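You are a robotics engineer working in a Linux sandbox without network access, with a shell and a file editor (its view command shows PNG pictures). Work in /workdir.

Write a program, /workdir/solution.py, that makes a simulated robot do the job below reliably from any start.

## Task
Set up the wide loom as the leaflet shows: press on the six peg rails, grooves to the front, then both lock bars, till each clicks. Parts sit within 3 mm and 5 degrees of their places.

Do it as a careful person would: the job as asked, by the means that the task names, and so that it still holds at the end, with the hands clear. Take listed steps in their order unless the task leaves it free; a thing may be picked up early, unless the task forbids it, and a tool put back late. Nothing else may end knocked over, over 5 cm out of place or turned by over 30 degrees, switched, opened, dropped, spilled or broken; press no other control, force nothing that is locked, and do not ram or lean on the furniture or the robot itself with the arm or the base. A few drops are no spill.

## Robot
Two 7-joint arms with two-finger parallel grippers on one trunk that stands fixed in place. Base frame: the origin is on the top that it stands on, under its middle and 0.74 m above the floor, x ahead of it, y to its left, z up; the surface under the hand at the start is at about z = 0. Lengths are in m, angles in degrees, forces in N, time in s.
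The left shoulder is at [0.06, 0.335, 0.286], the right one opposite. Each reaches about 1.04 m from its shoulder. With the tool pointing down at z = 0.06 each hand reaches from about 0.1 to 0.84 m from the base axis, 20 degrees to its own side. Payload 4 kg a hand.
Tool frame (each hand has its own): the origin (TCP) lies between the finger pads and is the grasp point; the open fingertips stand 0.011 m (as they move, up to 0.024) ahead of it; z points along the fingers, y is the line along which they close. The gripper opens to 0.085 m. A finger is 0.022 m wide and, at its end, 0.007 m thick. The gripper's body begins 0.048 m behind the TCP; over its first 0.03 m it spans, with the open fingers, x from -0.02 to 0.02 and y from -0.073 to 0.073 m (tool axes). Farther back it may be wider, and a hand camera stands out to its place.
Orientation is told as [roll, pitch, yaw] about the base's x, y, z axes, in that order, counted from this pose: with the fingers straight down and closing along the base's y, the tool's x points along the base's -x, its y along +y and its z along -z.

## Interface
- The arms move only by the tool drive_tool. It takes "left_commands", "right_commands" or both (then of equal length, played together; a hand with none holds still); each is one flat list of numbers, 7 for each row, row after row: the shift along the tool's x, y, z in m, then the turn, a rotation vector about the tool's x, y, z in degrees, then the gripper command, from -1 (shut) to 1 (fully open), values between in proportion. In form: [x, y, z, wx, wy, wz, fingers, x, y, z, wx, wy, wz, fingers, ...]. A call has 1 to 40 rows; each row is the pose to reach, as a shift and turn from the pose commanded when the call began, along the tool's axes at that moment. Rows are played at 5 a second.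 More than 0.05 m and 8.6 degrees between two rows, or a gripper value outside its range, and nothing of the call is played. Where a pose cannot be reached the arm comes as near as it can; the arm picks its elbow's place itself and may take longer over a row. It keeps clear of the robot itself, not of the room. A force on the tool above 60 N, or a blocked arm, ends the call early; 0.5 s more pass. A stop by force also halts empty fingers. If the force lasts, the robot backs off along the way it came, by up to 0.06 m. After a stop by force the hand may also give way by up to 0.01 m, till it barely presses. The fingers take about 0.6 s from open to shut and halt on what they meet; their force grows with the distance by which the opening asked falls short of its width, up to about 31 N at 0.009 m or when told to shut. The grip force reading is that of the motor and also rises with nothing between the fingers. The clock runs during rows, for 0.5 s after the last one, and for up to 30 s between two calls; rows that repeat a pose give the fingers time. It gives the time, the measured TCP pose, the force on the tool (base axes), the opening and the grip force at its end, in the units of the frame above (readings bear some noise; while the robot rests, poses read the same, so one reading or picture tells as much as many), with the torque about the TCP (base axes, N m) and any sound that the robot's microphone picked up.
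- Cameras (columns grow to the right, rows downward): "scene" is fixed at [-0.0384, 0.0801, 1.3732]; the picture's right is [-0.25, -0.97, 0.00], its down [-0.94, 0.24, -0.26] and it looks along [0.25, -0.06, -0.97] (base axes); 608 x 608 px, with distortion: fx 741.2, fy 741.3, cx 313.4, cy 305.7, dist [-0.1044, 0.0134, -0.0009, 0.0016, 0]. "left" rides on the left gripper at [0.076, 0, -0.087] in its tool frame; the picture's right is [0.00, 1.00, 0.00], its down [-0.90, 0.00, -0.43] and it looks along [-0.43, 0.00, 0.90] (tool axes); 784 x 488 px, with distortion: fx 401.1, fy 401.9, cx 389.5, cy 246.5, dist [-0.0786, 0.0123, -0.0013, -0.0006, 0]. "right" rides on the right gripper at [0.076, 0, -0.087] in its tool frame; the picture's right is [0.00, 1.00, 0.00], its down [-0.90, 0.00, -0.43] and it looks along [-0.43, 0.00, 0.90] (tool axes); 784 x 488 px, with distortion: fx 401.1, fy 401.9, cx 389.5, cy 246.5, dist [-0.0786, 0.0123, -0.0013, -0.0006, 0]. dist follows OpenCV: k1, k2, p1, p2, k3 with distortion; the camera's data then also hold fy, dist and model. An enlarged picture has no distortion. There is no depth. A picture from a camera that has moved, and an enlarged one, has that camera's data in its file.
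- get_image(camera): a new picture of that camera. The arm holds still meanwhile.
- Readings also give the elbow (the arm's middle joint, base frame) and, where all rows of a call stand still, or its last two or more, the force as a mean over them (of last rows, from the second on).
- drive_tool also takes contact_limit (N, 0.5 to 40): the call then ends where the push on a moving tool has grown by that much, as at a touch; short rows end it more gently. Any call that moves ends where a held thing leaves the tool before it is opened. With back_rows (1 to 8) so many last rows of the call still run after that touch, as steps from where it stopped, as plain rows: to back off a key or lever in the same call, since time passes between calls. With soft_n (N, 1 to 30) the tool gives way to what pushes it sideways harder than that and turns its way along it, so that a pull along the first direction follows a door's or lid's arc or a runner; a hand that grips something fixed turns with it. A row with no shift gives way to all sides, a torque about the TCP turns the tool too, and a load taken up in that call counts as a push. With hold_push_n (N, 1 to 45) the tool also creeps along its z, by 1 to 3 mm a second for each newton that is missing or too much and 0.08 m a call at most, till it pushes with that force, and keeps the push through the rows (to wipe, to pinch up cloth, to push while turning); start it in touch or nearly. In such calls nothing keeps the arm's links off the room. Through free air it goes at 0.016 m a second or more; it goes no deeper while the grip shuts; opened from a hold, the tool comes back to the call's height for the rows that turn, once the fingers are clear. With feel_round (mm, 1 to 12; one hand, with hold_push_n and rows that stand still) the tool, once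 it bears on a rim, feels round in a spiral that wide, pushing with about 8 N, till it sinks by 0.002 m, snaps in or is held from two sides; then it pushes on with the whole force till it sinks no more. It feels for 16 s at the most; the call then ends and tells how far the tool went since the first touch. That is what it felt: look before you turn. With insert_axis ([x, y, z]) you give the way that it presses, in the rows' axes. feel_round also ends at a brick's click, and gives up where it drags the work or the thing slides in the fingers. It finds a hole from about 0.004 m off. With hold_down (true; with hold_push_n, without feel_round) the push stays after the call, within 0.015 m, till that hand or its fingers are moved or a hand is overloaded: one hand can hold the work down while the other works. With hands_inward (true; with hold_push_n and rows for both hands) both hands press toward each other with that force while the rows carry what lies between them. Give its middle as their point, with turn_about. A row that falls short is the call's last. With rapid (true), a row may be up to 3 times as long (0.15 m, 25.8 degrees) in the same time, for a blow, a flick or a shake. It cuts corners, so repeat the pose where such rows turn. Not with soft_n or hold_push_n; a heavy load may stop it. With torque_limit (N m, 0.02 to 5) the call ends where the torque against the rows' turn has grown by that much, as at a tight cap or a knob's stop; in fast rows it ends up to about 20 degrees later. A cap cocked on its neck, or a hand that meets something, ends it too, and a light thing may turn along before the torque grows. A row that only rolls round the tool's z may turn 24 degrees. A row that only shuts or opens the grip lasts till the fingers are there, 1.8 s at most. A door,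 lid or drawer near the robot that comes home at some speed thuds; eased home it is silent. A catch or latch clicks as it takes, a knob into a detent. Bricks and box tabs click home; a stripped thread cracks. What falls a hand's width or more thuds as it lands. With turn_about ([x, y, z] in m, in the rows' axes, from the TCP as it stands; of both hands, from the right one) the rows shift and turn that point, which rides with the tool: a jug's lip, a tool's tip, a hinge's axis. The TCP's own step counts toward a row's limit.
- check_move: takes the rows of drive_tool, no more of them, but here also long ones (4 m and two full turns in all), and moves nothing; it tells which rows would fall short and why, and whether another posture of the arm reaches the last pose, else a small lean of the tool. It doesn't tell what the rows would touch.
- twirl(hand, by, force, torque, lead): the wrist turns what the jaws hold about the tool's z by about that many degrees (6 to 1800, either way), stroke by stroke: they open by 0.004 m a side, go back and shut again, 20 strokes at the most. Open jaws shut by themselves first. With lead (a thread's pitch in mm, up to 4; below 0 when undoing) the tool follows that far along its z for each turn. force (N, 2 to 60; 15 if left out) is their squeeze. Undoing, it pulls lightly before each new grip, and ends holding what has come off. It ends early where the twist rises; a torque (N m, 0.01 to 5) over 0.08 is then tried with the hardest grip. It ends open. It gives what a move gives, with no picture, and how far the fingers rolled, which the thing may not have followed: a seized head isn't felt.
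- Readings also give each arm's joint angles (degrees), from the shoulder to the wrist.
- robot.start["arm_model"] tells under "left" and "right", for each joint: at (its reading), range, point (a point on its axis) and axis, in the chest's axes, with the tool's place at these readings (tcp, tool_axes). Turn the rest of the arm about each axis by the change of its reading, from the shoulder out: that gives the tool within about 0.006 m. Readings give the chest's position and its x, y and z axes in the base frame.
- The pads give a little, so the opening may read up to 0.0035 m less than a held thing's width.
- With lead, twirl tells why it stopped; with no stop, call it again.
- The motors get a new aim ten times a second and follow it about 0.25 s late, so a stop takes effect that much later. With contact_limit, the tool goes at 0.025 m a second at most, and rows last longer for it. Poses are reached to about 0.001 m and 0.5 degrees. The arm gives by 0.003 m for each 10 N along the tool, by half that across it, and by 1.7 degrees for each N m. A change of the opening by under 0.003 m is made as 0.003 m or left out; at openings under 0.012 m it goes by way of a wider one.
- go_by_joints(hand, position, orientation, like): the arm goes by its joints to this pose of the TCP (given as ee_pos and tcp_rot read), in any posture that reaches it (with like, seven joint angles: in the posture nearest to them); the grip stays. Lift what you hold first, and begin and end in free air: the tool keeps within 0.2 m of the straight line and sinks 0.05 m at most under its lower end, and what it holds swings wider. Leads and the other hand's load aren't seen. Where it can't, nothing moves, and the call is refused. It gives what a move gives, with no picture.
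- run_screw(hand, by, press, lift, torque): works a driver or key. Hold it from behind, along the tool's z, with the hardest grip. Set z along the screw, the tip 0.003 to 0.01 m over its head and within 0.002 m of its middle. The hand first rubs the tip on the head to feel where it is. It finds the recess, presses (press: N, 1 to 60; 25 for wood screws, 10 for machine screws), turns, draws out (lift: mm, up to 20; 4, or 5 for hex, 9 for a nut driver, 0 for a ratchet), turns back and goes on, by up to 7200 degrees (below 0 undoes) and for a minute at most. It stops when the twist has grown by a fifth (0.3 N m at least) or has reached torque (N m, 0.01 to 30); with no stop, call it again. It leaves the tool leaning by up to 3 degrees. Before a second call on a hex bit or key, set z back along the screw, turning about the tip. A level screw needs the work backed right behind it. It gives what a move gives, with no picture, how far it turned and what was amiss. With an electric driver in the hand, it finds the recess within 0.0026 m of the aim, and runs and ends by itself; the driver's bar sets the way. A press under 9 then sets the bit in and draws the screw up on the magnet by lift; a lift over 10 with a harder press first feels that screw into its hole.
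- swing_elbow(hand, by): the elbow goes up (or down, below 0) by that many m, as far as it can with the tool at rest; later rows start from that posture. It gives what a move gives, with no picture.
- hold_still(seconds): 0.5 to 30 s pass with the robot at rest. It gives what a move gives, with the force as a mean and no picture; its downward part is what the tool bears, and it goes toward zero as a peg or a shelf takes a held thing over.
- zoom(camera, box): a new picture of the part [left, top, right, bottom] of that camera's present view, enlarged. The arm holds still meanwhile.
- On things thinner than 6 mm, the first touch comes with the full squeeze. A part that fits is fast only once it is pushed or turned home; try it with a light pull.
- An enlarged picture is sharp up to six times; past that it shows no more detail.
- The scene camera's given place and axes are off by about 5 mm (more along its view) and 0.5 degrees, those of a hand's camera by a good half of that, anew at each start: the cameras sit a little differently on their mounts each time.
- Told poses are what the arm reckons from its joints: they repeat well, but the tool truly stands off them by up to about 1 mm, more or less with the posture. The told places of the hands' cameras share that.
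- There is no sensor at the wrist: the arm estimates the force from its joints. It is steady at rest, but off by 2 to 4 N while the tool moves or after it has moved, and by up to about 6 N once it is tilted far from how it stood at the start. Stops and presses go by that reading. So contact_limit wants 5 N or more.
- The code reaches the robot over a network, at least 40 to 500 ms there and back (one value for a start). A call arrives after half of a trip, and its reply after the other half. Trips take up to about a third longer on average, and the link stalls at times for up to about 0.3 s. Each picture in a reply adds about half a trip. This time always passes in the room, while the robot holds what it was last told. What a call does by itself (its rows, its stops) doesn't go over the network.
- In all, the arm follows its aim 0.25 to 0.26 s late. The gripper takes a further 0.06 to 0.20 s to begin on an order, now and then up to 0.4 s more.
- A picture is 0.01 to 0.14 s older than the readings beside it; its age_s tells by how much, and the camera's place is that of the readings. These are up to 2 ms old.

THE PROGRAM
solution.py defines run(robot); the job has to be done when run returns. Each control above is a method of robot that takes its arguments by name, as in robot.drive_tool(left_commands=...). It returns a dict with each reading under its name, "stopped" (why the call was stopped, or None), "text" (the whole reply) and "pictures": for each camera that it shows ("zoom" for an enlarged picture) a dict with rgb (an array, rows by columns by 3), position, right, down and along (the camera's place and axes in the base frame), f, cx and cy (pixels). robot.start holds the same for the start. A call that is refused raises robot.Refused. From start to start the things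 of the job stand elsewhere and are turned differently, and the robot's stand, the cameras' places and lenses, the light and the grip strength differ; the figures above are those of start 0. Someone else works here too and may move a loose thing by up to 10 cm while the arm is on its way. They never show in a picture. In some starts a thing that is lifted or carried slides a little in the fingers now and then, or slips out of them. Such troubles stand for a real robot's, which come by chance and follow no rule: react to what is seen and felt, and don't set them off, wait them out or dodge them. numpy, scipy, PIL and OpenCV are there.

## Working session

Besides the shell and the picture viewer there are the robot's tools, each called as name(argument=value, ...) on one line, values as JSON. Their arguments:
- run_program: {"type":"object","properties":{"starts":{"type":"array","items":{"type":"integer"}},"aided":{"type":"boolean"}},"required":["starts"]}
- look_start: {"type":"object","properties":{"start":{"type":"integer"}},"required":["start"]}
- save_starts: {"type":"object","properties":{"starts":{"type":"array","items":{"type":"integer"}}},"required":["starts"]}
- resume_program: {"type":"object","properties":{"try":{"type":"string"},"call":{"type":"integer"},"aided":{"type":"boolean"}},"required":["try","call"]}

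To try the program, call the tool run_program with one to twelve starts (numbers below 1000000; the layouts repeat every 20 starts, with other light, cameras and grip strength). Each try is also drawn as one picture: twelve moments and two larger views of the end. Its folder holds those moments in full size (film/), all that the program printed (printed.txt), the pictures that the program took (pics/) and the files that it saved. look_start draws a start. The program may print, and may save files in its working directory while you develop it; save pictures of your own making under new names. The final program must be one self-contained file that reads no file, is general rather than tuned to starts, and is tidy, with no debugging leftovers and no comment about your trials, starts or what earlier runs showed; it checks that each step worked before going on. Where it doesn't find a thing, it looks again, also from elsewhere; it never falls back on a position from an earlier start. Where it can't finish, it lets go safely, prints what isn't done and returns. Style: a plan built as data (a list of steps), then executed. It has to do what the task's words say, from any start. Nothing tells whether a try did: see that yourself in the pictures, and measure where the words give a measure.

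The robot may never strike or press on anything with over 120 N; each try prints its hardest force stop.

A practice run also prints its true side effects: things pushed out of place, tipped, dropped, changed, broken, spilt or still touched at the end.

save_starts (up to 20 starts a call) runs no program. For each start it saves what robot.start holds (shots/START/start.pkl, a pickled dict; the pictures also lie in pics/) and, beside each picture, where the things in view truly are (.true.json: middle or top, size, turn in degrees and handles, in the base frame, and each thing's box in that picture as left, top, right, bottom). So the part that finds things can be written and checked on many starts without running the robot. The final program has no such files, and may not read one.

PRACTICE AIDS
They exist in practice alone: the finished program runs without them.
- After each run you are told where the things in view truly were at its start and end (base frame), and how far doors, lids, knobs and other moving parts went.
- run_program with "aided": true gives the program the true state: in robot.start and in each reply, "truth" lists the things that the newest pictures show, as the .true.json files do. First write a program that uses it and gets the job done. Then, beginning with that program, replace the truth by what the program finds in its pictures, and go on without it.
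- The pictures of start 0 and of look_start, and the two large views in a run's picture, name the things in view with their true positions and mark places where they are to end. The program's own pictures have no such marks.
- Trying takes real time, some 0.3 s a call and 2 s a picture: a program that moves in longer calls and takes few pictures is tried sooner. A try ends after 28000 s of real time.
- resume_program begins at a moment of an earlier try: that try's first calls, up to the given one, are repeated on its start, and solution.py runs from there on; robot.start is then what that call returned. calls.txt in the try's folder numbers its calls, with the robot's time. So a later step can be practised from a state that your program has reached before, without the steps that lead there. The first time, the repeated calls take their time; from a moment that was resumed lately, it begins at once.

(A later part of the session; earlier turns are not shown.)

```bash
cd /workdir && ls && wc -l src/*.py && cat build.sh dev/show.sh dev/log.py && ls runs runs/013_start2
```

```text
build.sh
dev
pics
runs
shots
solution.py
src
src_v1
src_v2
start0
v
  235 src/a_geometry.py
  218 src/b_vision.py
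  147 src/c_find.py
  266 src/d_arm.py
  119 src/e_plan.py
  557 src/f_job.py
 1542 total
#!/bin/bash
cd /workdir; cat src/a_geometry.py src/b_vision.py src/c_find.py src/d_arm.py src/e_plan.py src/f_job.py dev/log.py > solution.py; python3 -c "import solution"
#!/bin/bash
# usage: show.sh run [from] [to]
f=$(find /workdir/runs/$1 -name log.txt | head -1); [ -z "$f" ] && f=/workdir/runs/$1/printed.txt
sed -e "s/, 'stopped in row[^}]*}/}/" -e 's/; the commanded pose[^}]*}/}/' -e 's/; the commanded pose.*)$/)/' $f | cut -c1-${W:-200} | sed -n "${2:-1},${3:-9999}p"


import time as _t, warnings as _w
_w.simplefilter('ignore')
def _f(x):
    if isinstance(x, Fit): return f'[m{x.match:.2f} q{x.misfit:.2f} n{x.points}]'
    if isinstance(x, np.ndarray) and x.shape == (4, 4):
        e = Rotation.from_matrix(x[:3, :3]).as_euler('ZXY', degrees=True)
        return '<%.1f %.1f %.1f|y%.1f p%.1f r%.1f>' % (*(x[:3, 3] * 1e3), *e)
    if isinstance(x, np.ndarray): return str(np.round(x, 4).tolist())
    if isinstance(x, float): return '%.4g' % x
    return str(x)
_clock = [0, 0]; _elbow = [9, 9]
import builtins as _b
def _file(*a):
    if _clock[1]:
        with open('log.txt', 'a') as f: _b.print(*a, file=f)
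    elif not _quiet: _b.print(*a)
_quiet = False
def log(*a): _file(' ', '%.0f#%d' % tuple(_clock), *map(_f, a))
def print(*a):
    _file(*a)
    if _clock[1] and not any(k in str(a[0]) for k in ('clicked home', ': in place')): _b.print(str(a[0])[:170], *a[1:])
_read = Arm.read
def _r(self, reply):
    _clock[0] = reply['clock']
    r = _read(self, reply)
    if self.name == 'right': _elbow[0] = min(_elbow[0], reply['right_elbow'][1])
    _elbow[1] = min(_elbow[1], reply[self.name + '_elbow'][2])
    extra = {k: v for k, v in reply.items() if v and not k.startswith(('left_', 'right_', 'chest', 'clock', 'text', 'pictures', 'truth', 'arm_model')) and "joints allow" not in k and "stops so far" not in k and not k.startswith("stopped in")}
    if extra and extra != {'heard': 'snap'} or extra and 0: log('REPLY', self.name, extra, self.pose[:3, 3], self.angles)
    return r
Arm.read = _r
_run = run
def run(robot):
    class Count:
        Refused = robot.Refused
        start = robot.start
        def __getattr__(self, n):
            def call(**k):
                _clock[1] += 1
                return getattr(robot, n)(**k)
            return call
    _run(Count())
    print('cpu', round(_t.process_time(), 1), 'elbow', _elbow)
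runs:
002_start0
003_start0
004_start0
005_start0
006_start0
007_start0
007_start1
007_start3
008_start1
009_start1
010_start1
011_start0
012_start0
012_start1
012_start3
013_start10
013_start13
013_start15
013_start17
013_start2
013_start6

runs/013_start2:
calls.txt
film
film.png
log.txt
pics
printed.txt
solution.py
```

```bash
cd /workdir && cat src/a_geometry.py src/d_arm.py
```

```text
"""Set up the wide loom: press three pink rails, three blue rails and two lock bars onto the plate.

Every part is located by fitting its known outline to the hand cameras' pictures.  Lengths are
in metres, except where a shape is given in millimetres.
"""
import copy
import functools
import itertools
from dataclasses import dataclass

import cv2
import numpy as np
from scipy.ndimage import maximum_filter1d
from scipy.optimize import least_squares
from scipy.spatial.transform import Rotation

MM = 0.001
UP = np.array([0.0, 0.0, 1.0])


# ---------------------------------------------------------------- rigid motions

def rigid(rotation=np.eye(3), position=(0, 0, 0)):
    pose = np.eye(4)
    pose[:3, :3], pose[:3, 3] = rotation, position
    return pose


def shift(x=0.0, y=0.0, z=0.0):
    return rigid(position=(x, y, z))


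def turn(axis, degrees):
    return rigid(Rotation.from_euler(axis, degrees, degrees=True).as_matrix())


def from_twist(twist):
    return rigid(Rotation.from_rotvec(twist[3:]).as_matrix(), twist[:3])


def to_twist(pose):
    return np.r_[pose[:3, 3], Rotation.from_matrix(pose[:3, :3]).as_rotvec()]


def inverse(pose):
    return rigid(pose[:3, :3].T, -pose[:3, :3].T @ pose[:3, 3])


def apply(pose, points):
    return np.asarray(points, float) @ pose[:3, :3].T + pose[:3, 3]


def heading(vector):
    return np.degrees(np.arctan2(vector[1], vector[0]))


def wrap(degrees):
    return (degrees + 180.0) % 360.0 - 180.0


def tilt(pose):
    """Angle between a thing's own up and the vertical, in degrees."""
    return np.degrees(np.arccos(np.clip(pose[2, 2], -1, 1)))


def levelled(pose):
    """The level frame at a pose whose y keeps the pose's heading."""
    return shift(*pose[:3, 3]) @ turn("z", heading(pose[:3, 1]) - 90)


def spread(shifts_mm, turns_deg):
    """Expected error of a pose along and about the axes of its level frame."""
    return np.r_[np.multiply(shifts_mm, MM), np.radians(turns_deg)]


FINGERS_DOWN = turn("y", 180)


def pointing_down(position, yaw):
    return shift(*position) @ turn("z", yaw) @ FINGERS_DOWN


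# ---------------------------------------------------------------- the kit
# Plate frame: on its top face, x to the right, y to the back (the way the printed arrows point).
# Part frame: under its middle, y along it, z up; a rail's grooves face -y.

@dataclass
class Solid:
    """A convex piece of a shape.  It hides pieces of the same or a lower layer."""
    colour: str
    corners: np.ndarray
    layer: int = 2
    weight: float = 1.0


def block(xs, ys, zs):
    return np.array(list(itertools.product(xs, ys, zs)), float) * MM


def bevelled(xs, ys, zs, bevel):
    x, y, z = ((low + bevel, high - bevel) for low, high in (xs, ys, zs))
    return np.vstack([block(xs, y, z), block(x, ys, z), block(x, y, zs)])


def column(x, y, rings, arc=(0, 330), sides=12):
    """Corners of a round piece from its (radius, height) rings."""
    a = np.radians(np.linspace(*arc, sides))
    return np.vstack([np.c_[x + r * np.cos(a), y + r * np.sin(a), np.full(sides, z)]
                      for r, z in rings]) * MM


def moved(shape, pose):
    return [Solid(s.colour, apply(pose, s.corners), s.layer, s.weight) for s in shape]


def pieces(shape, pose):
    return [apply(pose, solid.corners) for solid in shape]


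PLATE_TOP = 0.016
LEVELS = (0.0, 0.008, PLATE_TOP)    # table, parts boards, plate
STUDS = {"pink": (-50, 40), "blue": (-30, 50)}
LANES = [(-75 + 30 * i, ("pink", "blue")[i % 2]) for i in range(6)]
POSTS = [(x, y) for x in (-94, 94) for y in (-83, 83)]
PLATE_CORNERS = block((-110, 110), (-100, 100), (0,))
END_FOR_END = turn("z", 180)


@dataclass
class Kind:
    """One sort of part: how it looks, the room that it takes and where it is gripped."""
    shape: list
    hulls: list         # boxes round it, as corners
    length: float
    width: float
    height: float
    grip_width: float   # upright grip: width, height of the fingertips, places along it
    grip_floor: float
    grip_places: tuple
    side_grips: list    # lengthwise grips for standing it up: (middle, width)
    hover: float        # height over its seat at which it clears the studs or posts
    press_place: float  # where along it a push from above bears evenly
    has_front: bool

    def points(self):
        """Points all over its boxes."""
        return np.vstack([block(*(np.linspace(low, high, count) / MM
                                  for low, high, count in zip(hull.min(0), hull.max(0), (2, 30, 2))))
                          for hull in self.hulls])


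def rail_kind(colour, pegs):
    shape = [Solid(colour, bevelled((-6, 6), ys, (0, height), 0.5))
             for ys, height in (((-89, -73), 4), ((-75, 75), 9), ((73, 89), 4))]
    for y in pegs:
        for rings in ([(3.2, 9), (3.2, 23)], [(4, 20.9), (4, 22.5)]):
            shape.append(Solid(colour, column(0, y, rings, (-30, 210), 9)))
    hulls = [block((-6, 6), (-75, 75), (0, 9)), block((-6, 6), (-89, 89), (0, 4)),
             block((-4, 4), (pegs[0] - 4, pegs[-1] + 4), (9, 23))]
    side_grips = [(end * (pegs[-1] - span / 2) * MM, (span + 8) * MM) for span in (40, 20) for end in (-1, 1)]
    return Kind(shape, hulls, 0.178, 0.012, 0.023, 0.012, 0.0013, (0.018, 0.032, 0.004, 0.046),
                side_grips, 0.010, np.mean(STUDS[colour]) * MM, True)


def bar_kind():
    shape = [Solid("purple", bevelled((-7, 7), (-102, 102), (0, 11), 0.4), 3),
             Solid("purple", bevelled((-4.7, 4.7), (-20, 20), (9, 26.2), 1.4), 3)]
    hulls = [block((-7, 7), (-102, 102), (0, 11)), block((-5, 5), (-20, 20), (11, 26))]
    return Kind(shape, hulls, 0.204, 0.014, 0.026, 0.010, 0.0128, (0.017, 0.022), [(0.0, 0.040)], 0.019, 0.0, False)


def plate_shape():
    shape = [Solid("mint", bevelled((-109.8, 109.8), (-99.8, 99.8), (-16, 0), 1.8), 0, 0.4)]
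    for x, colour in LANES:
        arrow = np.array([[x - 4.75, -5.9, 0], [x + 4.75, -5.9, 0], [x, 8.1, 0]]) * MM
        shape.append(Solid(colour, arrow, 1, 1.5))
        shape += [Solid("grey", column(x, y, [(2.65, 0), (2.65, 4), (1.7, 5)]), 1, 0.4)
                  for y in STUDS[colour]]
    return shape + [Solid("grey", column(x, y, [(3.1, 0), (3.1, 15.8), (2.1, 16.8)]), 1, 0.4) for x, y in POSTS]


KINDS = {"pink": rail_kind("pink", range(-60, 61, 20)), "blue": rail_kind("blue", range(-50, 51, 20)),
         "purple": bar_kind()}
PLATE = plate_shape()
PLATE_HULLS = ([block((-110, 110), (-100, 100), (-16, 0))]
               + [block((x - 3, x + 3), (y - 3, y + 3), (0, 17)) for x, y in POSTS]
               + [block((x - 2.5, x + 2.5), (y - 2.5, y + 2.5), (0, 5)) for x, colour in LANES for y in STUDS[colour]])
OVER_PLATE = block((-110, 110), (-100, 100), (-2, 60))
TABLE_HULL = block((-2000, 2000), (-2000, 2000), (-100, 0))
BOARD_HULL = block((-110, 110), (-130, 130), (-8, 0))
BOARD = [Solid("wood", BOARD_HULL, 0)]


@dataclass(eq=False)
class Seat:
    """A part's place on the plate."""
    name: str
    colour: str
    pose: np.ndarray


@dataclass(eq=False)
class Part:
    """A loose part and where it was seen last."""
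    colour: str
    pose: np.ndarray
    stray: bool = False     # turned up after the parts were counted

    @property
    def kind(self):
        return KINDS[self.colour]

    @property
    def points(self):
        return apply(self.pose, self.kind.points)

    @property
    def lowest(self):
        return self.points[:, 2].min()

    @property
    def roll(self):
        """Its turn about its own length, from upright."""
        return -np.degrees(np.arctan2(self.pose[2, 0], self.pose[2, 2]))

    @property
    def side(self):
        """The nearest roll at which it has a side on top."""
        return 90 * round(self.roll / 90)


SEATS = [Seat(f"{colour} rail in lane {i + 1}", colour, shift(x=x * MM)) for i, (x, colour) in enumerate(LANES)]
SEATS += [Seat(f"{end} lock bar", "purple", shift(0, y, 0.004) @ turn("z", 90))
          for end, y in (("front", -0.083), ("back", 0.083))]


# ---------------------------------------------------------------- the arms

MIN_STRETCH, MAX_STRETCH = 0.255, 0.715     # shoulder to wrist
LEAST_SHOULDER_LEAN = np.radians(8)         # with the upper arm nearer to upright, the posture flips
ELBOW_SWING = -20.0                         # third joint: elbow up and a little outward
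FULL_OPENING = 0.085
PRESS_STEP = 0.002
LIGHT_PUSH = 14.0
HAND_CAMERA = block((60, 100), (-25, 25), (-110, -70))
HAND_BULK = np.vstack([HAND_CAMERA, block((-20, 20), (-73, 0, 73), (-48, -78)),
                       column(0, 0, [(42, -80), (48, -160), (52, -310)])])


def hand_points(opening):
    """Points on and in the gripper, in the tool frame."""
    tip, inner = fingertip_reach(opening) / MM, opening / 2 / MM
    fingers = [block(np.linspace(-11, 11, 5), side * np.linspace(inner, inner + thickness, 3), (tip - back,))
               for side in (-1, 1) for back, thickness in ((0, 7.5), (6, 8), (12, 9.5), (20, 13), (30, 17), (42, 24))]
    return np.vstack(fingers + [HAND_BULK])


class Trouble(Exception):
    """Something did not work out; the hand is to let go, look and try again."""


@dataclass
class Room:
    """What both arms share: the bounds to keep and what has been heard and felt."""
    front: float = 0.45         # foot of the leaflet that leans back behind the parts
    right: float = -0.48
    clicks: int = 0             # parts that clicked home, less those that popped out again
    lost_at: np.ndarray = None  # where a part was last let go or lost

    def past_front(self, points):
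        return (points[:, 0] - self.front - 0.5 * points[:, 2]).max()

    def holds(self, points):
        return self.past_front(points) < 0.01 and points[:, 1].min() > self.right

    def parking(self, side):
        return np.array([0.30, 0.68, 0.22] if side > 0 else [0.40, max(self.right + 0.13, -0.52), 0.22])


class Chain:
    """Kinematics of one arm, with its elbow kept up."""

    def __init__(self, model, chest):
        self.zero = np.array(model["at"], float)
        self.limits = np.array(model["range"], float)
        self.points = apply(chest, model["point"])
        axes = np.array(model["axis"], float) @ chest[:3, :3].T
        self.axes = axes / np.linalg.norm(axes, axis=1)[:, None]
        self.tool = chest @ rigid(Rotation.from_matrix(np.array(model["tool_axes"]).T).as_matrix(), model["tcp"])
        self.shoulder = np.r_[self.points[0, :2], self.points[1, 2]]
        self.upper_arm, self.forearm = np.linalg.norm(self.points[[3, 5]] - self.points[[1, 3]], axis=1)
        self.wrist = apply(inverse(self.tool), self.points[5])
        self.roll_sense = np.sign(self.axes[6] @ -self.tool[:3, 2])

    def forward(self, angles):
        """Tool pose, joint points and joint axes at some joint angles."""
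        turns = Rotation.from_rotvec(self.axes * np.radians(angles - self.zero)[:, None]).as_matrix()
        rotation, offset, points, axes = np.eye(3), np.zeros(3), [], []
        for point, axis, about in zip(self.points, self.axes, turns):
            points.append(rotation @ point + offset)
            axes.append(rotation @ axis)
            rotation = rotation @ about
            offset = points[-1] - rotation @ point
        return rigid(rotation, offset) @ self.tool, np.array(points), np.array(axes)

    def reach(self, pose):
        """The way from the shoulder to the wrist."""
        return apply(pose, self.wrist) - self.shoulder

    def cramp(self, pose):
        """How far the wrist is inside the zone round the shoulder in which the arm folds up or flips."""
        reach = self.reach(pose)
        out, up = self.upper_arm * np.sin(LEAST_SHOULDER_LEAN), self.upper_arm * np.cos(LEAST_SHOULDER_LEAN)
        folded = np.sqrt(max(MIN_STRETCH ** 2 - reach[2] ** 2, 0))
        upright = out + np.sqrt(max(self.forearm ** 2 - (reach[2] - up) ** 2, 0))
        return max(max(folded, upright) - np.linalg.norm(reach[:2]), 0)

    def solve(self, pose):
        """Joint angles for a tool pose, or None where it is not well within reach."""
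        reach = self.reach(pose)
        if not MIN_STRETCH < np.linalg.norm(reach) < MAX_STRETCH:
            return None
        angles = np.array([heading(reach) * np.sign(self.axes[0, 2]), 30, ELBOW_SWING, 105, 10, 50, 0])
        angles[6] = -self.roll_sense * heading((inverse(self.forward(angles)[0]) @ pose)[:3, 0])
        free = [0, 1, 3, 4, 5, 6]
        for _ in range(25):
            tool, points, axes = self.forward(angles)
            error = np.r_[pose[:3, 3] - tool[:3, 3], to_twist(pose @ inverse(tool))[3:]]
            if np.abs(error).max() < 0.002:
                angles = wrap(angles)
                inside = (angles > self.limits[:, 0] + 2) & (angles < self.limits[:, 1] - 2)
                return angles if inside.all() and angles[5] > 10 else None
            slopes = np.c_[np.cross(axes, tool[:3, 3] - points), axes][free].T
            step = np.degrees(np.linalg.solve(slopes.T @ slopes + 1e-4 * np.eye(6), slopes.T @ error))
            angles[free] += step * min(1.0, 25 / np.abs(step).max())
        return None


class Arm:
    """One arm with its gripper and hand camera."""

    def __init__(self, robot, name, room):
        self.robot, self.name, self.room = robot, name, room
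        self.side = 1 if name == "left" else -1
        start = robot.start
        chest = rigid(np.array(start["chest axes"], float).T, start["chest position"])
        self.chain = Chain(start["arm_model"][name], chest)
        self.gains = white_balance(start["pictures"][name]["rgb"])
        self.mount_error = np.eye(4)
        self.asked_opening = FULL_OPENING
        self.load = None    # the part in the fingers, posed in the tool frame
        self.parked = False
        self.shunned = []   # tool poses at which something went wrong
        self.read(start)

    def read(self, reply):
        rotation = Rotation.from_euler("xyz", reply[f"{self.name}_tcp_rot"], degrees=True).as_matrix()
        self.pose = rigid(rotation, reply[f"{self.name}_ee_pos"]) @ FINGERS_DOWN
        self.angles = np.array(reply[f"{self.name}_joint angles"], float)
        self.force = np.array(reply[f"{self.name}_ft_force"], float)
        self.opening = reply[f"{self.name}_gripper_width"]
        heard = str(reply.get("heard") or "")
        self.room.clicks += ("snap" in heard or "click" in heard) - ("pop" in heard)
        return reply

    def look(self):
        picture = self.robot.get_image(camera=self.name)["pictures"][self.name]
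        return View(picture, self.gains, self.mount_error).without_fingers(self.pose, self.opening)

    def strain(self, pose):
        """How awkward a tool pose is; infinite where the arm cannot or must not go."""
        near_other = np.linalg.norm(pose[:2, 3] - self.room.parking(-self.side)[:2]) < 0.24
        angles = self.chain.solve(pose) if self.room.holds(apply(pose, HAND_BULK)) and not near_other else None
        if angles is None:
            return np.inf
        stretch = np.linalg.norm(self.chain.reach(pose))
        failures = sum(np.abs(pose - other)[:2, 3].max() < 0.008 and np.abs(pose - other)[:3, :3].max() < 0.2
                       for other in self.shunned)
        return (3 * (angles[6] / 170) ** 6 + 40 * max(0.275 - stretch, 0) + 10 * max(stretch - 0.6, 0)
                + 0.05 * max(22 - angles[5], 0) + 0.05 * max(angles[5] - 100, 0)
                + 60 * self.chain.cramp(pose) + 2.5 * failures)

    def play(self, poses, opening=None, **options):
        """Drive through closely spaced tool poses in one call; returns why it stopped early, if it did."""
        if opening is not None:
            self.asked_opening = opening
        fingers = float(np.clip(2 * self.asked_opening / FULL_OPENING - 1, -1, 1))
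        rows = []
        for pose in poses:
            twist = to_twist(inverse(self.pose) @ pose)
            rows += [*map(float, twist[:3]), *map(float, np.degrees(twist[3:])), fingers]
        self.parked = False
        try:
            stopped = self.read(self.robot.drive_tool(**{f"{self.name}_commands": rows}, **options))["stopped"]
        except self.robot.Refused as refusal:
            raise Trouble(f"a move of the {self.name} arm was refused: {refusal}")
        if self.load is not None and ("left the tool" in (stopped or "") or self.opening < 0.0025):
            lost, self.load = self.load, None
            self.room.lost_at = (self.pose @ lost.pose)[:3, 3]
            raise Trouble(f"the {lost.colour} part slipped out of the fingers")
        return stopped

    def grip(self, opening):
        self.play([self.pose] * 3, opening)

    def swing_to(self, goal):
        """The turn about the vertical that leads to a pose, the way round that the wrist allows."""
        swing = wrap(heading(goal[:3, 1]) - heading(self.pose[:3, 1]))
        sweep = wrap(heading(self.chain.reach(goal)) - heading(self.chain.reach(self.pose)))
        angles = self.chain.solve(goal) if abs(swing) + abs(sweep) > 10 else None
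        if angles is not None:
            swing += 360 * round((self.chain.roll_sense * (angles[6] - self.angles[6]) + sweep - swing) / 360)
        return swing, sweep

    def line(self, goal, step):
        """Poses on the straight way to a goal, bent round the shoulder and away from the leaflet."""
        start, (swing, sweep) = self.pose, self.swing_to(goal)
        rest = to_twist(inverse(turn("z", swing) @ start) @ goal)[3:]
        bulk = HAND_BULK
        if self.load is not None:
            bulk = np.vstack([bulk, self.load.points])
        allowed = max(0, *(self.room.past_front(apply(p, bulk)) for p in (start, goal)))
        cramps = [self.chain.cramp(p) for p in (start, goal)]
        way = []
        for share in np.linspace(0, 1, 41):
            pose = turn("z", share * swing) @ start @ from_twist(np.r_[0, 0, 0, share * rest])
            pose[:3, 3] = (1 - share) * start[:3, 3] + share * goal[:3, 3]
            pose[0, 3] -= max(self.room.past_front(apply(pose, bulk)) - allowed, 0)
            if abs(sweep) > 5:
                outward = turn("z", heading(self.chain.reach(pose)))[:3, 0]
                pose[:3, 3] += outward * max(self.chain.cramp(pose) - np.interp(share, (0, 1), cramps), 0)
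            way.append(pose)
        twists = np.array([to_twist(inverse(a) @ b) for a, b in zip(way, way[1:])])
        travel, turning = np.linalg.norm(twists[:, :3], axis=1), np.degrees(np.linalg.norm(twists[:, 3:], axis=1))
        rows = np.r_[0, np.cumsum(np.maximum(travel / step + turning / 30, turning / 7.5) + 1e-6)]
        marks = np.interp(np.linspace(0, rows[-1], int(rows[-1]) + 2)[1:-1], rows, np.arange(len(way)))
        return [way[int(mark)] @ from_twist(twists[int(mark)] * (mark % 1)) for mark in marks] + [goal]

    def follow(self, poses, opening):
        """Drive along some poses; tells whether the arm got to their end."""
        for chunk in np.array_split(poses, np.ceil(len(poses) / 30)):
            stopped = self.play([*chunk, chunk[-1]], opening)
            if stopped:
                self.shunned.append(poses[-1])
                raise Trouble(f"the {self.name} arm was {stopped}")
            off = to_twist(inverse(self.pose) @ chunk[-1])
            if np.linalg.norm(off[:3]) > 0.006 or np.linalg.norm(off[3:]) > 0.05:
                return False
        return True

    def move(self, goal, opening=None, step=0.035):
        """Go to a pose; where the arm falls short, set its posture right and try once more."""
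        if self.follow(self.line(goal, step), opening):
            return
        if self.pose[2, 3] > 0.08:
            self.straighten()
        if not self.follow(self.line(goal, step), opening):
            self.shunned.append(goal)
            raise Trouble(f"the {self.name} arm fell short")

    def rise_to(self, height, step=0.025):
        if self.pose[2, 3] < height - 0.003:
            self.follow(self.line(shift(z=height - self.pose[2, 3]) @ self.pose, step), None)

    def lower(self, goal):
        """Go down to a pose, stopping at a touch; returns the height that is left."""
        self.play(self.line(goal, 0.005)[:39] + [goal], contact_limit=9)
        return self.pose[2, 3] - goal[2, 3]

    def press(self, height, rub, most):
        """Push straight down, rubbing round while the push is light, up to a click or a force; then ease off."""
        top, rest, clicks = self.pose[2, 3], self.force[2], self.room.clicks
        round_trip = [(rub * np.cos(a), rub * np.sin(a)) for a in np.radians(np.arange(0, 361, 45))] + [(0, 0)] * 2
        asked = height - PRESS_STEP
        stopped = self.play([shift(z=-asked * share) @ self.pose for share in np.linspace(0, 1, 9)[1:]])
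        while not stopped and self.room.clicks <= clicks and self.force[2] - rest < most and asked < height + 0.02:
            places = round_trip if self.force[2] - rest < LIGHT_PUSH else [(0, 0)] * 3
            depths = np.minimum(np.linspace(0.3, 1.3, len(places)), 1) * PRESS_STEP
            stopped = self.play([shift(x, y, -depth) @ self.pose for (x, y), depth in zip(places, depths)])
            asked += PRESS_STEP
            log('press', round((top - self.pose[2, 3] - height) * 1e3, 1), self.force, self.room.clicks)
        ease = asked - (top - self.pose[2, 3]) - 0.0015
        if not stopped and ease > 0:
            self.play([shift(z=ease * share) @ self.pose for share in (0.4, 0.8, 1, 1)])

    def rest_pose(self):
        place = self.room.parking(self.side)
        return pointing_down(place, heading(place - self.chain.shoulder) + 180)

    def straighten(self):
        """Bring the elbow back up, with the tool staying where it is if the arm allows."""
        self.rise_to(0.14)
        pose = self.pose if self.chain.solve(self.pose) is not None else self.rest_pose()
        orientation = Rotation.from_matrix((pose @ FINGERS_DOWN)[:3, :3]).as_euler("xyz", degrees=True)
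        log('straighten', self.name, self.angles, self.pose, pose is self.pose)
        try:
            self.read(self.robot.go_by_joints(hand=self.name, position=pose[:3, 3].tolist(),
                                              orientation=orientation.tolist(), like=self.chain.solve(pose).tolist()))
        except self.robot.Refused as refusal:
            print(f"the {self.name} arm keeps its posture: {refusal}")
```

```bash
cd /workdir && cat src/e_plan.py
```

```text
# ---------------------------------------------------------------- choosing grips

LEANS = (0, 7, -7, 14, -14, 20, -20)
FLIPS = (np.eye(4), END_FOR_END)
STAND_UP_SWING = 60     # past the tipping point, so that the part drops onto its foot
CARRY_HEIGHT = 0.068    # of a carried part's underside


@dataclass
class Grip:
    """The tool's pose in a part's frame, the width that is squeezed and the opening to come in with."""
    pose: np.ndarray
    width: float
    opening: float
    cost: float = 0.0
    slack: float = 0.004    # by how much the fingers may close on another width


@dataclass
class Transfer:
    """Which arm takes a part how, and the pose that the part is to get."""
    arm: Arm
    grip: Grip
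    goal: np.ndarray
    cost: float


class Boxes:
    """Obstacles, given as pairs of a pose and a box's corners."""

    def __init__(self, boxes):
        self.frames = np.array([inverse(pose)[:3] for pose, _ in boxes])
        self.lows, self.highs = (np.array([end(corners, 0) for _, corners in boxes])[..., None] for end in (np.min, np.max))
        self.top = max(apply(pose, corners)[:, 2].max() for pose, corners in boxes)

    def clearance(self, points, horizon=0.025):
        """Least distance from some points to a box, up to a horizon; below 0 inside."""
        local = self.frames[..., :3] @ points[points[:, 2] < self.top + horizon].T + self.frames[..., 3:]
        outside = np.maximum(self.lows - local, local - self.highs)
        distances = np.linalg.norm(np.maximum(outside, 0), axis=1) + np.minimum(outside.max(1), 0)
        return distances.min(initial=horizon)


def pinch(frame, floor, width, place, lean):
    """A grip across a frame's x from above, with its camera to the frame's -y and its tips at a height."""
    lowest_corner = 0.011 * abs(np.sin(np.radians(lean)))
    return (frame @ shift(0, -place, floor + lowest_corner) @ turn("x", -lean)
            @ pointing_down((0, 0, fingertip_reach(width)), 90))


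def upright_grips(kind):
    """Grips across an upright part, off its middle so that the camera sees its near end."""
    for flip, lean, (rank, place), margin in itertools.product(
            FLIPS, LEANS, enumerate(kind.grip_places), (0.012, 0.006)):
        pose = pinch(np.eye(4), kind.grip_floor, kind.grip_width, place, lean)
        ahead, _, depth = apply(inverse(pose), [0, -kind.length / 2, 0.005])
        out_of_sight = max(ahead - 0.076 - 0.125 * depth, 0)
        yield Grip(flip @ pose, kind.grip_width, kind.grip_width + margin,
                   0.06 * abs(lean) + 1.0 * rank + (margin < 0.01) + 300 * out_of_sight)


def lengthwise_grips(part):
    """Grips on the pegs or handle of a part that lies on its side, with the camera on their side."""
    kind, up = part.kind, np.sign(part.pose[2, 0])
    axes = np.c_[[0, 0, 1], [0, up, 0], [-up, 0, 0]]
    for rank, (middle, width) in enumerate(kind.side_grips):
        height = fingertip_reach(width) + 0.0013 - kind.width / 2
        foot = kind.hulls[0][:, 2].max()
        yield Grip(rigid(axes, (up * height, middle, foot + 0.0128)), width, width + 0.004, 0.3 * (rank // 2))


def rough_grips(part):
    """Grips across a part on whichever of its sides is uppermost, anywhere along it and at any depth."""
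    skew = wrap(part.roll - part.side)
    for flip, place in itertools.product(FLIPS, np.arange(-0.09, 0.091, 0.01)):
        frame = turn("y", -part.side) @ flip
        points = apply(inverse(frame), part.kind.points)
        section = points[np.abs(points[:, 1] + place) < 0.012]
        for rise in (0.0015, 0.0055, 0.0088, 0.0105, 0.0175):
            floor = section[:, 2].min() + rise
            near, held = section[section[:, 2] > floor - 0.001], section[section[:, 2] > floor + 0.003]
            held = held[np.abs(held[:, 1] + place) < 0.007]
            if not len(held) or np.ptp(held[:, 0]) < max(np.ptp(near[:, 0]) - 0.001, 0.007):
                continue
            width, middle = np.ptp(near[:, 0]), (near[:, 0].min() + near[:, 0].max()) / 2
            for lean, back, margin in itertools.product((0, 10, -10, 20, -20), {0, round(skew / 12) * 12}, (0.012, 0.005)):
                tips = frame @ shift(middle, 0, floor) @ turn("y", -back * flip[0, 0])
                yield Grip(pinch(tips, 0, width, place, lean), width, width + margin,
                           0.06 * abs(lean) + 0.04 * abs(back) + 20 * abs(place - 0.01) + 80 * rise + (margin < 0.01),
                           slack=0.02)


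def best_transfer(arms, pose, grips, goals, obstacles, dearest):
    """The cheapest way to take a part from a pose to one of some (pose, cost) goals; None if all are too dear."""
    best, goals = Transfer(None, None, None, dearest), sorted(goals, key=lambda goal: goal[1])

    def crowding(tool, opening):
        hand = apply(tool, hand_points(opening))
        on_the_way = np.vstack([hand + rise * UP for rise in (0, 0.008, 0.016, 0.03)])
        return 3000 * (0.0008 - obstacles.clearance(on_the_way, 0.0008))

    for grip in sorted(grips, key=lambda g: g.cost):
        if grip.cost >= best.cost:
            break
        start = pose @ grip.pose
        at_start = grip.cost + crowding(start, grip.opening)
        for arm in arms if at_start < best.cost else ():
            taking = at_start + arm.strain(start) + 0.2 * arm.parked + 0.5 * np.linalg.norm(arm.chain.reach(start))
            for goal, cost in goals:
                if taking + cost >= best.cost:
                    break
                total = taking + cost + arm.strain(goal @ grip.pose)
                if total < best.cost:
                    total += crowding(goal @ grip.pose, grip.width + 0.005)
                if total < best.cost:
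                    best = Transfer(arm, grip, goal, total)
    return best if best.arm is not None else None
```

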